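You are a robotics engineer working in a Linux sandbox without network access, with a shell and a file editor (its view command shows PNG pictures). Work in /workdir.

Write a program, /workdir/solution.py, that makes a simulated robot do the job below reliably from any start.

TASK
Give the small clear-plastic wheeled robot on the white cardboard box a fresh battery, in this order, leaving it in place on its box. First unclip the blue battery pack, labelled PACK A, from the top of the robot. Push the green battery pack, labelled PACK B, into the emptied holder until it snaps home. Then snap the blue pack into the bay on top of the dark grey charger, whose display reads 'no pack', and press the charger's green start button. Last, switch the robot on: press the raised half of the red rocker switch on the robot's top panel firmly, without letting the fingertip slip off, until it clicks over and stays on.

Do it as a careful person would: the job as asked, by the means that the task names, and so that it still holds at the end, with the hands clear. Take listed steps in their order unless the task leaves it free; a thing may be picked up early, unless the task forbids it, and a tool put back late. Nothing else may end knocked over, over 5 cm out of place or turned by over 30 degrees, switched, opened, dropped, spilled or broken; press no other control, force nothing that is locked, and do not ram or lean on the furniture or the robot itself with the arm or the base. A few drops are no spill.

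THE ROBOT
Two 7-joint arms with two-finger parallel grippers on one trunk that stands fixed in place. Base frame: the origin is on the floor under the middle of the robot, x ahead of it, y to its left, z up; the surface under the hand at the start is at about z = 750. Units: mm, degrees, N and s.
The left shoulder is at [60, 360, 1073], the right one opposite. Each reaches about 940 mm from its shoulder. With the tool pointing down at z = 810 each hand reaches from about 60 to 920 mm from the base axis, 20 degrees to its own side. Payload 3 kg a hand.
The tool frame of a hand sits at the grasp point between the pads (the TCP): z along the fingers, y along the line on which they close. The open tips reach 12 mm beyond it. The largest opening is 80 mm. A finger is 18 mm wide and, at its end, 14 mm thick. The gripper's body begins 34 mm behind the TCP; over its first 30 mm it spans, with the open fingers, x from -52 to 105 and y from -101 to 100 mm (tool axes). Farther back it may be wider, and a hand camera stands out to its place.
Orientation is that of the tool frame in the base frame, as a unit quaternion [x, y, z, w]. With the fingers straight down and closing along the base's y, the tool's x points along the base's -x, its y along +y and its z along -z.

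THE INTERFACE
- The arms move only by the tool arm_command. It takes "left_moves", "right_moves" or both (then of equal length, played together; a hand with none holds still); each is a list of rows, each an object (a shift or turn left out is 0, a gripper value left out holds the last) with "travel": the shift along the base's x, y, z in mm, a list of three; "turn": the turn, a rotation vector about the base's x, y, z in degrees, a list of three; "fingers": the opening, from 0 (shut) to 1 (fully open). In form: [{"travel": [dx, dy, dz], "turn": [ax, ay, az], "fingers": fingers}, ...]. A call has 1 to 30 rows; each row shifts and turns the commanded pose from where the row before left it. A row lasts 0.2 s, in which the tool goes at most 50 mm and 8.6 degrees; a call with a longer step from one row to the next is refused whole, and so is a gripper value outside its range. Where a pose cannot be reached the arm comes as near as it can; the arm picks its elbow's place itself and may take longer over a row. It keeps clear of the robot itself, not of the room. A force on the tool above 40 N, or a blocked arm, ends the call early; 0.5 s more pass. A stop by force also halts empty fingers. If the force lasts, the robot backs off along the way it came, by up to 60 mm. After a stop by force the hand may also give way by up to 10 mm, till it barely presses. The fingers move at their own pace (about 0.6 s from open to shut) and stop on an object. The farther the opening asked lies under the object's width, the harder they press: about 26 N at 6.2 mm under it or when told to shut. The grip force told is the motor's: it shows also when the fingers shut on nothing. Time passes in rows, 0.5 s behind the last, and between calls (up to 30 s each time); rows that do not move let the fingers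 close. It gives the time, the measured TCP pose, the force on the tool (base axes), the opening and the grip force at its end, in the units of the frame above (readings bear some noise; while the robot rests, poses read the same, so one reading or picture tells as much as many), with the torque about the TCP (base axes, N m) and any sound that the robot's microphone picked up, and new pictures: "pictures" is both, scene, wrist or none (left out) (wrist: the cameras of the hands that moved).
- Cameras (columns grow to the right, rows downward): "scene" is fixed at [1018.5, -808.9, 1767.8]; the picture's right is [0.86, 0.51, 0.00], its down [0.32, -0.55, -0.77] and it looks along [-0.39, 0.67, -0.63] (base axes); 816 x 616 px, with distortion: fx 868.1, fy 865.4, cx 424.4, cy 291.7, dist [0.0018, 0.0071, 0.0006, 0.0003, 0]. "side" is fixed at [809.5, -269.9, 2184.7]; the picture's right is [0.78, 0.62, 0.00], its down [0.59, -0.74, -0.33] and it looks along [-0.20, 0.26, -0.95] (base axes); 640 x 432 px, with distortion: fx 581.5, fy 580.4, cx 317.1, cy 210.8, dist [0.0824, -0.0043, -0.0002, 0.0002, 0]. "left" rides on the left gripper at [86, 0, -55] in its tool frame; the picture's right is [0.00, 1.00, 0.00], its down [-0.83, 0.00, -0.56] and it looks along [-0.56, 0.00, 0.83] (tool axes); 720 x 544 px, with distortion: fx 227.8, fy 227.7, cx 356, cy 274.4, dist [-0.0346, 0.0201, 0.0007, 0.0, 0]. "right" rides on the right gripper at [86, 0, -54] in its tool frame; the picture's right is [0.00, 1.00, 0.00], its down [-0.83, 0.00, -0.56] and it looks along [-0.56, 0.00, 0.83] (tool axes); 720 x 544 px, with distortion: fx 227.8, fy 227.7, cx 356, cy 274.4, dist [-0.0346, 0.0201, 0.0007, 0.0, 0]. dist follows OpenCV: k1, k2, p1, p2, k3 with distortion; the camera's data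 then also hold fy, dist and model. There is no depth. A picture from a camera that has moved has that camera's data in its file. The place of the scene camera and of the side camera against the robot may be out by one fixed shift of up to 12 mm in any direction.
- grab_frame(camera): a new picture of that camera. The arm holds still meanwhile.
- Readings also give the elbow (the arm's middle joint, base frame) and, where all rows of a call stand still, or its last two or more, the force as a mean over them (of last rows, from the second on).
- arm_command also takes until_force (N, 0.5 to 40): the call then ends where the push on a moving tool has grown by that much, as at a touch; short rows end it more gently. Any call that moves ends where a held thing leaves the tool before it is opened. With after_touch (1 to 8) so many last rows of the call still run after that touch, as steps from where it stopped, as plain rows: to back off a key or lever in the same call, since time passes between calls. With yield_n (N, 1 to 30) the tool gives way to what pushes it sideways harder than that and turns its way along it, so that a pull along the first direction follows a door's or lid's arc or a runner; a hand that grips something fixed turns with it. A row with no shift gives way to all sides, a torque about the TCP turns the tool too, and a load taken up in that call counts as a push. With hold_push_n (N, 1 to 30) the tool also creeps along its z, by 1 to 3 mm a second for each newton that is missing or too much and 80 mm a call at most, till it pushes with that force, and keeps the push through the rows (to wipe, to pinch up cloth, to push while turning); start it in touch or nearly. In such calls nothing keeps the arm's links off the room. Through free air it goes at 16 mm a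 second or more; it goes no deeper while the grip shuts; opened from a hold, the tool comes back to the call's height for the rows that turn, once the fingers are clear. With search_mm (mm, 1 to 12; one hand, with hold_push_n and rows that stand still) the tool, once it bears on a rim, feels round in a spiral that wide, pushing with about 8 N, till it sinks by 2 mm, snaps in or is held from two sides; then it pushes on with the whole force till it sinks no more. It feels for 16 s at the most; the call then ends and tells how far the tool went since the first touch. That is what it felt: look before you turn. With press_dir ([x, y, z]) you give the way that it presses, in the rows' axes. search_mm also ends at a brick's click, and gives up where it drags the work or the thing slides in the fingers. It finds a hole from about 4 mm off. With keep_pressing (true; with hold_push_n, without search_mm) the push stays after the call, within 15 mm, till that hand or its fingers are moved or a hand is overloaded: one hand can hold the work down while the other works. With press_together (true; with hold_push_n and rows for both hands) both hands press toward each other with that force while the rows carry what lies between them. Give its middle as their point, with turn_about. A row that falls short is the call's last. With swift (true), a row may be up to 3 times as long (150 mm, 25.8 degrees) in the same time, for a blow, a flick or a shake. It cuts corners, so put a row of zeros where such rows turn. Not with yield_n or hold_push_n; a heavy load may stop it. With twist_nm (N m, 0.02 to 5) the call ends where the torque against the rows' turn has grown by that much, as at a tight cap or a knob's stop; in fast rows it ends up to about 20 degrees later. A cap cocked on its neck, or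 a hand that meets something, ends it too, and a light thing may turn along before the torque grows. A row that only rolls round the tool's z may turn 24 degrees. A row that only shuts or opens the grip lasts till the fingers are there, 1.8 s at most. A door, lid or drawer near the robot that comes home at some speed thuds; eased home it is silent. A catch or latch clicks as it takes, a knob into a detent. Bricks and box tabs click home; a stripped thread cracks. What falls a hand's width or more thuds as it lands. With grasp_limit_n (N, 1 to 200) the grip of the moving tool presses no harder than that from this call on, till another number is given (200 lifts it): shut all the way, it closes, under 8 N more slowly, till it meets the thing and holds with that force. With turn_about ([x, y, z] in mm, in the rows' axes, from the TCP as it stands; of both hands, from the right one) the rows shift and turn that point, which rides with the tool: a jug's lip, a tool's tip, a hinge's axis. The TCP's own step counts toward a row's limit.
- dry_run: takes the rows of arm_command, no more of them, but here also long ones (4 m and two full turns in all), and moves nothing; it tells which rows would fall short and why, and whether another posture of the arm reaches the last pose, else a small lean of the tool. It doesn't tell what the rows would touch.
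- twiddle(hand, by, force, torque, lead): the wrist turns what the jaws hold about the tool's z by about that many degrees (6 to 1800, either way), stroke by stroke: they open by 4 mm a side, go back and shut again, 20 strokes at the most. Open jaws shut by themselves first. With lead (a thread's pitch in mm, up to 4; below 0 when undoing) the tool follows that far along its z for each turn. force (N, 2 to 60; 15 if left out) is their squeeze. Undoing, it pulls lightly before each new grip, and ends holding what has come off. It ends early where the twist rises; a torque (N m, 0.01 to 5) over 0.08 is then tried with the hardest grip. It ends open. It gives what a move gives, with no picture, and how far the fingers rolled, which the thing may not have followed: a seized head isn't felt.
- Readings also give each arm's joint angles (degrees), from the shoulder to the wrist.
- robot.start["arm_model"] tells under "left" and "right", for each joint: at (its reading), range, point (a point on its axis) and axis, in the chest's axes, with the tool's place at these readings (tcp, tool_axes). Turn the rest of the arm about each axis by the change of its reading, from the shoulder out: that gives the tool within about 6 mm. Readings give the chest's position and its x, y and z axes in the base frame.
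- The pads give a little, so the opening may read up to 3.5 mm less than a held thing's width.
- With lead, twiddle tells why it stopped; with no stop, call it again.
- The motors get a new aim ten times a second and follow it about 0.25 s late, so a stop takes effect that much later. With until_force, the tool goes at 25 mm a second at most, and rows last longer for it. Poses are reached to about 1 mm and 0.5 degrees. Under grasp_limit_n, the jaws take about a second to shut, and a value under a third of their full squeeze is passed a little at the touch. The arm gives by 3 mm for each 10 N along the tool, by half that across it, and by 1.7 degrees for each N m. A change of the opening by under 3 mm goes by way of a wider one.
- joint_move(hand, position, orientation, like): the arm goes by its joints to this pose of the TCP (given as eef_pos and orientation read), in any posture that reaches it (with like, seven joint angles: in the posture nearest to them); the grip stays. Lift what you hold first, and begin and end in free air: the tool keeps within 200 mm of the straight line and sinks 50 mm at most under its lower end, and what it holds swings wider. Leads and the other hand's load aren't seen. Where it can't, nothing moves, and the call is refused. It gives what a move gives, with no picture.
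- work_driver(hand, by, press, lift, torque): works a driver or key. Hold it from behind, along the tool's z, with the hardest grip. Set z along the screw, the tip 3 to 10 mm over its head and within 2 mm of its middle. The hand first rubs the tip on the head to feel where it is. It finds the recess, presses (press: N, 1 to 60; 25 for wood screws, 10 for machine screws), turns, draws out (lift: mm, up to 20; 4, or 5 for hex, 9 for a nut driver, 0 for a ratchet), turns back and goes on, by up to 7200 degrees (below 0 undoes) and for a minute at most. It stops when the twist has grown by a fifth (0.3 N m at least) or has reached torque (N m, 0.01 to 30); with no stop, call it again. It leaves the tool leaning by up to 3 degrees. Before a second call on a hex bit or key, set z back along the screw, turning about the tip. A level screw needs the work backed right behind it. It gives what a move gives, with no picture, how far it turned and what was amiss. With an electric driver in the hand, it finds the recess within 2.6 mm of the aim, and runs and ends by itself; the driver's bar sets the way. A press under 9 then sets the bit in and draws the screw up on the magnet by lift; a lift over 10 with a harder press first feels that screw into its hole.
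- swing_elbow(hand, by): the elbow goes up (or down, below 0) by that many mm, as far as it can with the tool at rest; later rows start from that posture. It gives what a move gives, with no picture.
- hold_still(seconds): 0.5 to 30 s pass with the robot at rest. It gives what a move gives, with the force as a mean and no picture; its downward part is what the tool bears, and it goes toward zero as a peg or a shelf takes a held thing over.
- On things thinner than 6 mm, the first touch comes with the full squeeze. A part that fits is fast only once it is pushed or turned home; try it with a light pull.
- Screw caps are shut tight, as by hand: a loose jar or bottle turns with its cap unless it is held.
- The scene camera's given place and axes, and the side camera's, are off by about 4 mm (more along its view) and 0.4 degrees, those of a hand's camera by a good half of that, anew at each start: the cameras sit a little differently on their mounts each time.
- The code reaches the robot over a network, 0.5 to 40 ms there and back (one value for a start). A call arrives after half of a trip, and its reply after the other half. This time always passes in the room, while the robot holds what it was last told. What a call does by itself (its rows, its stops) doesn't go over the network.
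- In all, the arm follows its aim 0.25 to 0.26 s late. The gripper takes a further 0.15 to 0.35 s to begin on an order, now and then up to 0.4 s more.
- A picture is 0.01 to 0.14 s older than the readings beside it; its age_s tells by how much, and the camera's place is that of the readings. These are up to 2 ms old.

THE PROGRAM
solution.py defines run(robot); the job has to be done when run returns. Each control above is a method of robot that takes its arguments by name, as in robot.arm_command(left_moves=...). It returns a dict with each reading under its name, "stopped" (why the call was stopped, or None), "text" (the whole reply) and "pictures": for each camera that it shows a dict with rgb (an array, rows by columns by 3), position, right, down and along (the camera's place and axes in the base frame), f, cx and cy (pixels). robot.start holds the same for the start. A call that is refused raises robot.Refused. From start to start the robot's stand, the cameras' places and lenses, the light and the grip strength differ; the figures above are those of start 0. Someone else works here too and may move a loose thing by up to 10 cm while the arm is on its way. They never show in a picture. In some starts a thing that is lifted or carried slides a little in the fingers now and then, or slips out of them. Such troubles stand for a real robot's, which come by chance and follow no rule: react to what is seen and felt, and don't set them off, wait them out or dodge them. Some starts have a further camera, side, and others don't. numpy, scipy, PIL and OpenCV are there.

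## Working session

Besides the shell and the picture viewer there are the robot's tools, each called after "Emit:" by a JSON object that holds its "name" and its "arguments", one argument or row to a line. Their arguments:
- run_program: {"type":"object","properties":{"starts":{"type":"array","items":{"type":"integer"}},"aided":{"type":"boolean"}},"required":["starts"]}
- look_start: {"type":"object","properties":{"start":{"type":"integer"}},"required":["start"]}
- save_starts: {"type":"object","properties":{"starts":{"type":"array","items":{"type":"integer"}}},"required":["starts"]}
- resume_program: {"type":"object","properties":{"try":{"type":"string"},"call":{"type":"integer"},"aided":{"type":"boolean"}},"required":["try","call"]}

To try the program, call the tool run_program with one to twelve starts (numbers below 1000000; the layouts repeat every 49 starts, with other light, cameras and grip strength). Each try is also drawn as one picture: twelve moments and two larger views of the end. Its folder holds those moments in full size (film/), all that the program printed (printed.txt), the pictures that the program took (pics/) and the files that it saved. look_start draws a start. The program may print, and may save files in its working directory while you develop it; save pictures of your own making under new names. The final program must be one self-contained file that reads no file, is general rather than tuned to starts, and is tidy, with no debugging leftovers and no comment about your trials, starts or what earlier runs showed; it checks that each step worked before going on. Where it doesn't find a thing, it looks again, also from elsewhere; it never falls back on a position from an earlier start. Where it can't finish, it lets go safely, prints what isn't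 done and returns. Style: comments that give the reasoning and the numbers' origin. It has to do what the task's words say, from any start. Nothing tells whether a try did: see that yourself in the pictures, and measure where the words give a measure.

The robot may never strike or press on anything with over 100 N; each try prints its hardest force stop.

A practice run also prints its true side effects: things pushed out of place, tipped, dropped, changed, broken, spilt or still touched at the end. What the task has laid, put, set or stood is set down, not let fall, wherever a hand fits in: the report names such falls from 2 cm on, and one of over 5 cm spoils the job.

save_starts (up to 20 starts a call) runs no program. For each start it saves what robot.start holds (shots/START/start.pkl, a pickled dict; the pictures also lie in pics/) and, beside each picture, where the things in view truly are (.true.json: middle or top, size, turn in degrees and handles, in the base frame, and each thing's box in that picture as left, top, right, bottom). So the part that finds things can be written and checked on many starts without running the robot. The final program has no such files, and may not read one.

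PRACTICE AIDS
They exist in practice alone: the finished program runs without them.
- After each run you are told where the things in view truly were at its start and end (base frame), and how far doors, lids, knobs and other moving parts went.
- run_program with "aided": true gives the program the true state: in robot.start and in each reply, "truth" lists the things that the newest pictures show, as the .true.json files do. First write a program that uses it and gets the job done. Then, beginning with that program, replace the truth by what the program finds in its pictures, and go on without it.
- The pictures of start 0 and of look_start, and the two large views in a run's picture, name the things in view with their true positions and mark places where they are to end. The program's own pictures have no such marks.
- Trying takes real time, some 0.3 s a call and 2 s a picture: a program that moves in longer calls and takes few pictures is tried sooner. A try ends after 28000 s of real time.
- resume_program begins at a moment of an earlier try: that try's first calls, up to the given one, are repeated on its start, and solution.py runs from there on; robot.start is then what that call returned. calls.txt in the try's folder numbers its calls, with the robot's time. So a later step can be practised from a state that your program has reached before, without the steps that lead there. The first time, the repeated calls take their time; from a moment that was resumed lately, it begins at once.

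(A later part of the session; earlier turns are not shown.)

```bash
cd /workdir && sed -n 830,1222p solution.py
```

```text
    def approach(self, model, stance):
        """Goes to stance(the thing's pose), an (arm, tool pose), until the thing is seen to be there.

        It may have been moved by 100 mm, so each look searches 140 mm round its last place.
        """
        doubted = []
        for attempt in range(ATTEMPTS):
            guess = self.places[model]
            arm, target = stance(guess)
            self.go(arm, target)
            view = self.look(arm)
            quality, pose = self.measure(view, model, guess.at, 140, [guess])
            if not convincing(quality, pose, guess):
                doubted += [guess.at] if attempt else []
                self.survey([model], doubted)
                continue
            self.places[model] = pose
            if gap(pose, guess)[0] < 15 and (gap(pose, guess)[1] < 10 or pose.tilt > 10):
                return view
        raise Trouble(f"{model.name} does not show clearly")

    def visit(self, arm, station, stance):
        """Approaches a tool pose given in the station's frame."""
        return self.approach(station, lambda pose: (arm, pose * stance))

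    def locate(self, arm, pack):
        """Approaches a pack from above, if possible as this arm would take it."""
        def stance(pose):
            for hand, heading in itertools.product((arm, self.other(arm)), (pose.heading * (pose.tilt < 15), 0)):
                target = self.over(Pose(pose.at, turn(Z, heading)) * GRIP)
                if hand.reaches(target):
                    return hand, target
            raise Trouble(f"{pack.name} is out of reach")

        self.approach(pack, stance)
        return self.places[pack]

    def free_spots(self, pack):
        """Places on the bare table that both hands reach, the roomy ones between robot and charger first."""
        between = (self.places[ROBOT].at + self.places[CHARGER].at) / 2
        plane, pixel = Pose((560, between[1], self.table)), 4.0
        bare = False
        for view in self.overviews:
            rgb, seen = view.rectify(plane, 320, 320, pixel)
            grey = np.linalg.norm(features(rgb)[..., 1:], axis=-1) < 0.35
            bare = bare | seen & grey & (rgb.mean(-1) > 0.72)  # as bright as the table, be it in shadow
        room = pixel * cv2.distanceTransform(np.pad(bare, 1).astype(np.uint8), cv2.DIST_L2, 5)[1:-1, 1:-1]
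        rows, columns = np.indices(room.shape)
        spots = plane(pixel * np.stack([columns - columns.mean(), rows - rows.mean(), 0 * rows], -1))

        def distance(place):
            return np.linalg.norm((spots - place)[..., :2], axis=-1)

        # The hand is 200 mm wide, and the robot's clear plates and white box look like the table.
        others = [self.places[model].at for model in (PACK_A, PACK_B) if model is not pack] + self.blocked
        for place, keep in [(self.middle(ROBOT), 230), (self.middle(CHARGER), 170), *((at, 130) for at in others)]:
            room[distance(place) < keep] = 0
        # 45 mm is half the pack's diagonal and a little; over 100 mm, half the hand, more room is no gain.
        worth = np.where(room > 45, np.minimum(room, 100) - 0.15 * distance(between), -np.inf)
        while np.isfinite(worth.max()):
            spot = spots[np.unravel_index(np.argmax(worth), worth.shape)]
            worth[distance(spot) < 40] = -np.inf
            if all(arm.reaches(GRIP.shifted(spot + 100 * X)) for arm in self.arms):  # even if someone moves it
                yield spot

    # ------------------------------------------------------------------------ handling packs

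    def tightness(self, tool, pack):
        """For the open hand at this pose: 0 if it is clear, 1 if it may pass between the robot's wheels, else 2."""
        for model in CHARGER, PACK_B if pack is PACK_A else PACK_A:
            middle, half = model.body[:2]
            if np.all(np.abs((self.places[model].inverse() * tool)(FINGERS) - middle) < half + 3, axis=1).any():
                return 2
        hand = tool(HAND)
        low = hand[hand[:, 2] < self.places[ROBOT].at[2]]
        return sum(np.any(self.from_robot(low) < radius) for radius in (ROBOT_RADIUS, PLATE_RADIUS))

    def grasps(self, arm, pack):
        """Ways to take a pack, the best first: (arm, tool pose, the pack's pose and width once gripped).

        Of those with room, the best is that after which the pack lies best; for a pack label up, the plain grip.
        """
        place = self.places[pack]
        ways = [((-1,), arm, place * GRIP, place, 2 * PACK_HALF[1])] if place.tilt < 15 else []
        hands, level_axes = (arm, self.other(arm)), np.argsort(np.abs(place.axes[2]))[:2]
        for skew, hand, axis, sign, lean in itertools.product(SKEWS, hands, level_axes, (1, -1), LEANS):
            if skew and axis == 1:  # lengthwise it only just fits between the fingers
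                continue
            pose = Pose(place.at, turn(Z, skew) @ place.axes)
            across = sign * pose.axes[:, axis]
            up = unit(Z - across[2] * across)
            frame = Pose(pose.at, np.c_[np.cross(across, up), across, up])
            tool = frame * Pose((0, 0, half_height(frame.axes.T @ pose.axes) - 3), hand_axes(lean))
            rank = abs(skew), landing(tool.inverse() * pose)[0], LEANS.index(lean)
            ways.append((rank, hand, tool, pose, 2 * PACK_HALF[axis]))
        for _, hand, tool, pose, width in sorted(ways, key=lambda way: (self.tightness(way[2], pack), way[0])):
            barred = self.tightness(tool, pack) == 2 or any(close_to(tool, at, 12, 10) for at in self.failed_grasps)
            if not barred and hand.reaches(tool) and hand.reaches(self.over(tool)):
                yield hand, tool, pose, width

    def lower(self, arm, target, force):
        """Down to target, feeling its way. Tells whether it got there."""
        if arm.feel(target.at + 14 * Z - arm.pose.at, force, step=5.0):
            return False
        arm.settle(target.shifted(14 * Z))
        arm.feel(-14 * Z, force, step=3.0)
        return arm.pose.at[2] < target.at[2] + 3

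    def take(self, arm, pack):
        """Takes the pack from where it lies, with this arm if it can. Returns the arm that has it."""
        self.locate(arm, pack)
        way = next(self.grasps(arm, pack), None)
        if way is None:
            self.failed_grasps = []
            raise Trouble(f"neither hand can get at {pack.name}")
        hand, tool, pose, width = way
        self.failed_grasps.append(tool)  # until the hand has got there
        self.go(hand, self.over(tool))
        hand.follow([hand.pose, self.over(tool)])
        if not self.lower(hand, tool, force=5.0):
            raise Trouble(f"the hand has met something on the way to {pack.name}")
        self.failed_grasps.pop()
        hand.shut()
        hand.pack, hand.grip, hand.width = pack, hand.pose.inverse() * pose, width
        if not hand.holds():
            hand.open()
            raise Trouble(f"the fingers have missed {pack.name}")
        hand.rise(24, step=3.0)  # slowly: a holder lets go at 5 to 10 N
        hand.rise(HOVER - 24)
        self.look(hand)
        return hand

    def set_down(self, arm):
        """Lays the held pack on a free place, turned as nearly as the wrist allows like the holders."""
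        pack, lean = arm.pack, landing(arm.grip)[1]
        spots = list(itertools.islice(self.free_spots(pack), 1 if self.plain_grip(arm) else 12))
        attitude = Pose(axes=hand_axes(lean) @ arm.grip.axes)
        for heading, spot in itertools.product((0, 40, -40, 90, -90, attitude.heading), spots):
            axes = turn(Z, heading - attitude.heading) @ attitude.axes
            place = Pose(spot + half_height(axes) * Z, axes)
            target = place * arm.grip.inverse()
            if arm.reaches(target) and arm.reaches(self.over(target)):
                break
        else:
            raise Trouble(f"there is no free place for {pack.name}")
        self.go(arm, self.over(target))
        self.look(arm)

        def height():
            pose = arm.pose * arm.grip
            return pose.at[2] - half_height(pose.axes) - self.table

        touched = (arm.feel((8 - height()) * Z, force=4.0, step=5.0)
                   or arm.feel((self.table - arm.pose.at[2]) * Z, force=3.0))
        if not touched or height() > 15:
            self.blocked.append(spot)
            raise Trouble(f"{pack.name} has not come down on the table")
        self.release(arm, place)

    def release(self, arm, place):
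        self.places[arm.pack] = place
        arm.open()
        arm.rise(HOVER)

    @staticmethod
    def plain_grip(arm):
        """Whether the pack sits in the fingers so nearly as planned that the hand can make up for the rest."""
        return arm.grip_seen and close_to(arm.grip, GRIP.inverse(), 5, 7)

    def fetch(self, arm, pack):
        """Gets the pack into this arm's plain grip; one that lies badly is first moved, turned or rolled."""
        for _ in range(ATTEMPTS):
            hand = self.take(arm, pack)
            if hand is arm and self.plain_grip(arm):
                return
            self.set_down(hand)
        raise Trouble(f"{pack.name} can't be brought into a good grip")

    def centre(self, arm, target):
        """Lowers the held pack between the tabs to 3 mm over its seat, until it is within 1 mm of the middle.

        A catch takes only within about 2 mm, and each move of the hand ends up to 1 mm off its aim.
        """
        height = TAB_HEIGHT + 4
        for _ in range(2 * ATTEMPTS):
            arm.settle(target.shifted(height * Z))
            arm.feel((3 - height) * Z, force=5.0)
            miss = arm.pose.at - target.at
            if self.snapped() or (miss[2] < TAB_HEIGHT - 3 and np.hypot(*miss[:2]) < 1):
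                return True
            height = max(miss[2], 4) + 4
        return False

    def lift_out(self, arm):
        """Lifts the held pack clear of the tabs, unless it resists a light pull: 7 N would tip the robot."""
        fast = arm.feel(20 * Z, force=4.0, step=1.0)
        if fast:
            self.state["sounds"].insert(0, "snap")  # as good as one that is heard, unless a pop follows
        return not fast

    def push_in(self, arm, station):
        """Pushes the held pack into the station's holder, up to three times if it does not snap, and lets go."""
        pushes = 0
        for _ in range(ATTEMPTS):
            self.visit(arm, station, BEFORE_SEAT)
            guess, grip = self.places[station], arm.grip
            if not self.plain_grip(arm):
                raise Trouble(f"{arm.pack.name} has slid in the fingers")
            # Holder and pack are measured with one camera, so that its errors cancel. From close by,
            # the green panel borders on a green pack: that view only tells whether the grip has held.
            arm.follow([arm.pose, guess * NEAR_SEAT])
            quality, pose = fit(self.look(arm), CLOSE_UP[station], guess, FLAT)
            if quality < SURE or not close_to(pose, guess, 5, 3) or not close_to(arm.grip, grip, 4, 4):
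                continue
            self.places[station], arm.grip = pose, grip
            target = pose * SEAT * grip.inverse()
            arm.follow([arm.pose, target.shifted(20 * Z)])
            if self.centre(arm, target):
                arm.feel(-22 * Z, force=18.0)  # over the catch, which takes about 10 N, and firmly home
                pushes += 1
            if self.snapped() or pushes == 3 or not self.lift_out(arm):
                self.release(arm, pose * SEAT)
                return
        raise Trouble(f"{arm.pack.name} does not go into {station.name}")

    def poise(self, arm, point, heading, lean=LEAN):
        """Brings the shut fingertips 5 mm over a point. A leaning tip touches with its rear edge."""
        tip = np.array([-9.0 if lean else 0.0, 0.0, 12.0])
        target = Pose(point, turn(Z, heading) @ hand_axes(lean)) * Pose(-tip)
        self.go(arm, self.over(target))
        arm.shut()
        arm.settle(target.shifted(5 * Z))

    @staticmethod
    def withdraw(arm):
        """Straight up, so that the fingertip slides on nothing."""
        arm.rise(HOVER)
        arm.open()

    def sits(self, arm, pack, seat):
        """Whether the pack is seen to lie on its seat; one that rides on a tab is 9 degrees aslant."""
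        self.go(arm, self.over(seat * GRIP))
        quality, pose = fit(self.look(arm), pack, seat)
        return convincing(quality, pose, seat) and close_to(pose, seat, 6, 6)

    def snapped(self):
        """A catch snaps as it takes and pops as it lets go."""
        return [sound for sound in self.state["sounds"] if sound in ("snap", "pop")][-1:] == ["snap"]

    def press_home(self, arm, seat):
        """A push on top with the fingertips. Fingers that hold the pack may land on the tabs before it is home."""
        self.poise(arm, seat((PACK_HALF + 4) * Z), seat.heading)
        arm.feel(-28 * Z, force=20.0, step=1.5)
        self.withdraw(arm)

    def install(self, pack, station):
        arm, seat = self.arm_for(station), self.places[station] * SEAT
        if self.snapped() and close_to(self.places[pack], seat, 6, 6) and self.sits(arm, pack, seat):
            return  # the trouble came after it was home
        self.fetch(arm, pack)
        self.state["sounds"] = []
        self.push_in(arm, station)
        seat = self.places[station] * SEAT
        if not self.sits(arm, pack, seat):
            raise Trouble(f"{pack.name} does not lie straight in {station.name}")
        self.press_home(arm, seat)
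        if not self.snapped() or not self.sits(arm, pack, seat):
            raise Trouble(f"{pack.name} has not snapped home in {station.name}")

    def lettering(self, arm, station, screen):
        """The height in mm of what is lit on a station's display."""
        view = self.visit(arm, station, OVER_CONTROLS)
        low, high = screen.min(0), screen.max(0)
        rgb, _ = view.rectify(self.places[station] * Pose((low + high) / 2), *((high - low)[:2] / 2 - 1), 0.25)
        lit = (rgb[..., 1] > 0.7) & (rgb[..., 1] > 1.1 * rgb[..., 0])
        return 0.25 * np.sum(lit.mean(0) > 0.1)

    # ------------------------------------------------------------------------ the steps

    def find_things(self):
        self.survey([ROBOT, CHARGER, PACK_B])
        self.visit(self.arm_for(ROBOT), ROBOT, OVER_CONTROLS)
        self.places[PACK_A] = self.places[ROBOT] * SEAT

    def unclip_old_pack(self):
        """Pack A waits on the table, since the hand that reaches the robot is needed for pack B."""
        arm, low = self.arm_for(ROBOT), self.table + HOVER
        if self.places[PACK_A].at[2] > low or self.locate(arm, PACK_A).at[2] > low:
            self.set_down(self.take(arm, PACK_A))

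    def fit_fresh_pack(self):
        self.install(PACK_B, ROBOT)

    def fit_old_pack(self):
        self.install(PACK_A, CHARGER)

    def start_charger(self):
        """The button toggles, so the display decides: "85 % +" is set a sixth smaller than "80 %"."""
        arm = self.arm_for(CHARGER)
        height = self.lettering(arm, CHARGER, CHARGER_SCREEN)
        self.idle_lettering = max(self.idle_lettering, height)
        if height >= 0.92 * self.idle_lettering:
            # A light touch, then a steady push that just takes the button down; it clicks at 1.5 N.
            # A stop at a force, or a hard push, makes the finger bounce, and each bounce switches.
            self.poise(arm, self.places[CHARGER](START_BUTTON), self.places[CHARGER].heading, lean=0.0)
            arm.feel(-9 * Z, force=1.0, step=0.5)
            arm.command([{"travel": [0, 0, 0]}] * 8, hold_push_n=3.3)
            self.withdraw(arm)
            height = self.lettering(arm, CHARGER, CHARGER_SCREEN)
        if not 0 < height < 0.92 * self.idle_lettering:
            raise Trouble("the charger's display does not show charging")

    def switch_on(self):
        arm = self.arm_for(ROBOT)
        self.visit(arm, ROBOT, OVER_CONTROLS)
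        self.poise(arm, self.places[ROBOT](ROCKER_RAISED_HALF), self.places[ROBOT].heading)
        arm.feel(-24 * Z, force=10.0, step=1.0)  # it clicks over at about 3 N
        self.withdraw(arm)
        if self.lettering(arm, ROBOT, ROBOT_SCREEN) < 3:  # half of what the lit display shows
            self.press_home(arm, self.places[ROBOT] * SEAT)  # the pack may be just off its contacts
            raise Trouble("the robot's display has stayed dark")

    def clear_away(self):
        for arm in self.arms:
            self.park(arm)

    # ------------------------------------------------------------------------ after trouble

    def unwind(self, arm):
        """After many turns a wrist can be against its stops. High up, the arm is free to take a fresh posture."""
        with contextlib.suppress(Shortfall):
            self.park(arm)
        if arm.pose.at[2] > self.table + HEIGHT[ROBOT] + 2 * HOVER:
            arm.swing_home()
        arm.cramped = False

    def free_hands(self):
        """Notes where a lost pack was last, lays down one that is held, and opens the fingers."""
        for arm in self.arms:
            if arm.pack and not arm.holds():
                self.places[arm.pack] = Pose((arm.pose * arm.grip).at)
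                arm.pack = None
            if arm.cramped:
                self.unwind(arm)
            if arm.pack:
                self.set_down(arm)
            if arm.read("grip_width") < 75:
                arm.rise(20)
                arm.open()

    def attempt(self, step):
        """Tries a step several times, but not on after a second knock: the way is then really barred."""
        knocks = 0
        for _ in range(ATTEMPTS):
            try:
                self.free_hands()
                step()
                return True
            except (Trouble, self.robot.Refused) as trouble:
                print(f"Trouble: {trouble}.")
                knocks += isinstance(trouble, Knock)
                if knocks == 2:
                    break
        return False

    def let_go(self):
        """The last resort: a pack that is still held is lowered where it is, until it rests."""
        for arm in self.arms:
            if arm.holds():
                arm.pack = None
                if arm.feel((self.table - arm.pose.at[2]) * Z, force=4.0, step=4.0):
                    arm.open()


def run(robot):
    job = Job(robot)
    steps = [(job.find_things, "finding the robot, the charger and pack B"),
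             (job.unclip_old_pack, "unclipping pack A"),
             (job.fit_fresh_pack, "snapping pack B into the robot"),
             (job.fit_old_pack, "snapping pack A into the charger"),
             (job.start_charger, "starting the charger"),
             (job.switch_on, "switching the robot on")]
    while steps and job.attempt(steps[0][0]):
        steps.pop(0)
    undone = [name for _, name in steps]
    if not job.attempt(job.clear_away):
        job.let_go()
        if not job.attempt(job.clear_away):
            undone.append("taking the hands clear")
    if undone:
        print("Not done: " + "; ".join(undone) + ".")
    else:
        print("Done: pack B is in the robot, pack A is charging and the robot is on.")
```

```bash
cd /workdir && ls runs | tail -15 && for d in $(ls -d runs/070* 2>/dev/null); do echo "== $d"; find $d -name printed.txt | sort | while read f; do echo "-- $f"; tail -n 8 $f; done; done | head -150
```

```text
068_start135790
069_start135790
069_start876543
070_start14731
070_start190402
070_start238761
070_start352218
070_start468135
070_start4901
070_start540977
070_start619344
070_start71993
070_start733506
070_start951862
070_start9811
== runs/070_start14731
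-- runs/070_start14731/printed.txt
Done: pack B is in the robot, pack A is charging and the robot is on.
== runs/070_start190402
-- runs/070_start190402/printed.txt
Done: pack B is in the robot, pack A is charging and the robot is on.
== runs/070_start238761
-- runs/070_start238761/printed.txt
Done: pack B is in the robot, pack A is charging and the robot is on.
== runs/070_start352218
-- runs/070_start352218/printed.txt
Done: pack B is in the robot, pack A is charging and the robot is on.
== runs/070_start468135
-- runs/070_start468135/printed.txt
Done: pack B is in the robot, pack A is charging and the robot is on.
== runs/070_start4901
-- runs/070_start4901/printed.txt
Done: pack B is in the robot, pack A is charging and the robot is on.
== runs/070_start540977
-- runs/070_start540977/printed.txt
Done: pack B is in the robot, pack A is charging and the robot is on.
== runs/070_start619344
-- runs/070_start619344/printed.txt
Done: pack B is in the robot, pack A is charging and the robot is on.
== runs/070_start71993
-- runs/070_start71993/printed.txt
Done: pack B is in the robot, pack A is charging and the robot is on.
== runs/070_start733506
-- runs/070_start733506/printed.txt
Done: pack B is in the robot, pack A is charging and the robot is on.
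== runs/070_start951862
-- runs/070_start951862/printed.txt
Done: pack B is in the robot, pack A is charging and the robot is on.
== runs/070_start9811
-- runs/070_start9811/printed.txt
Done: pack B is in the robot, pack A is charging and the robot is on.
```

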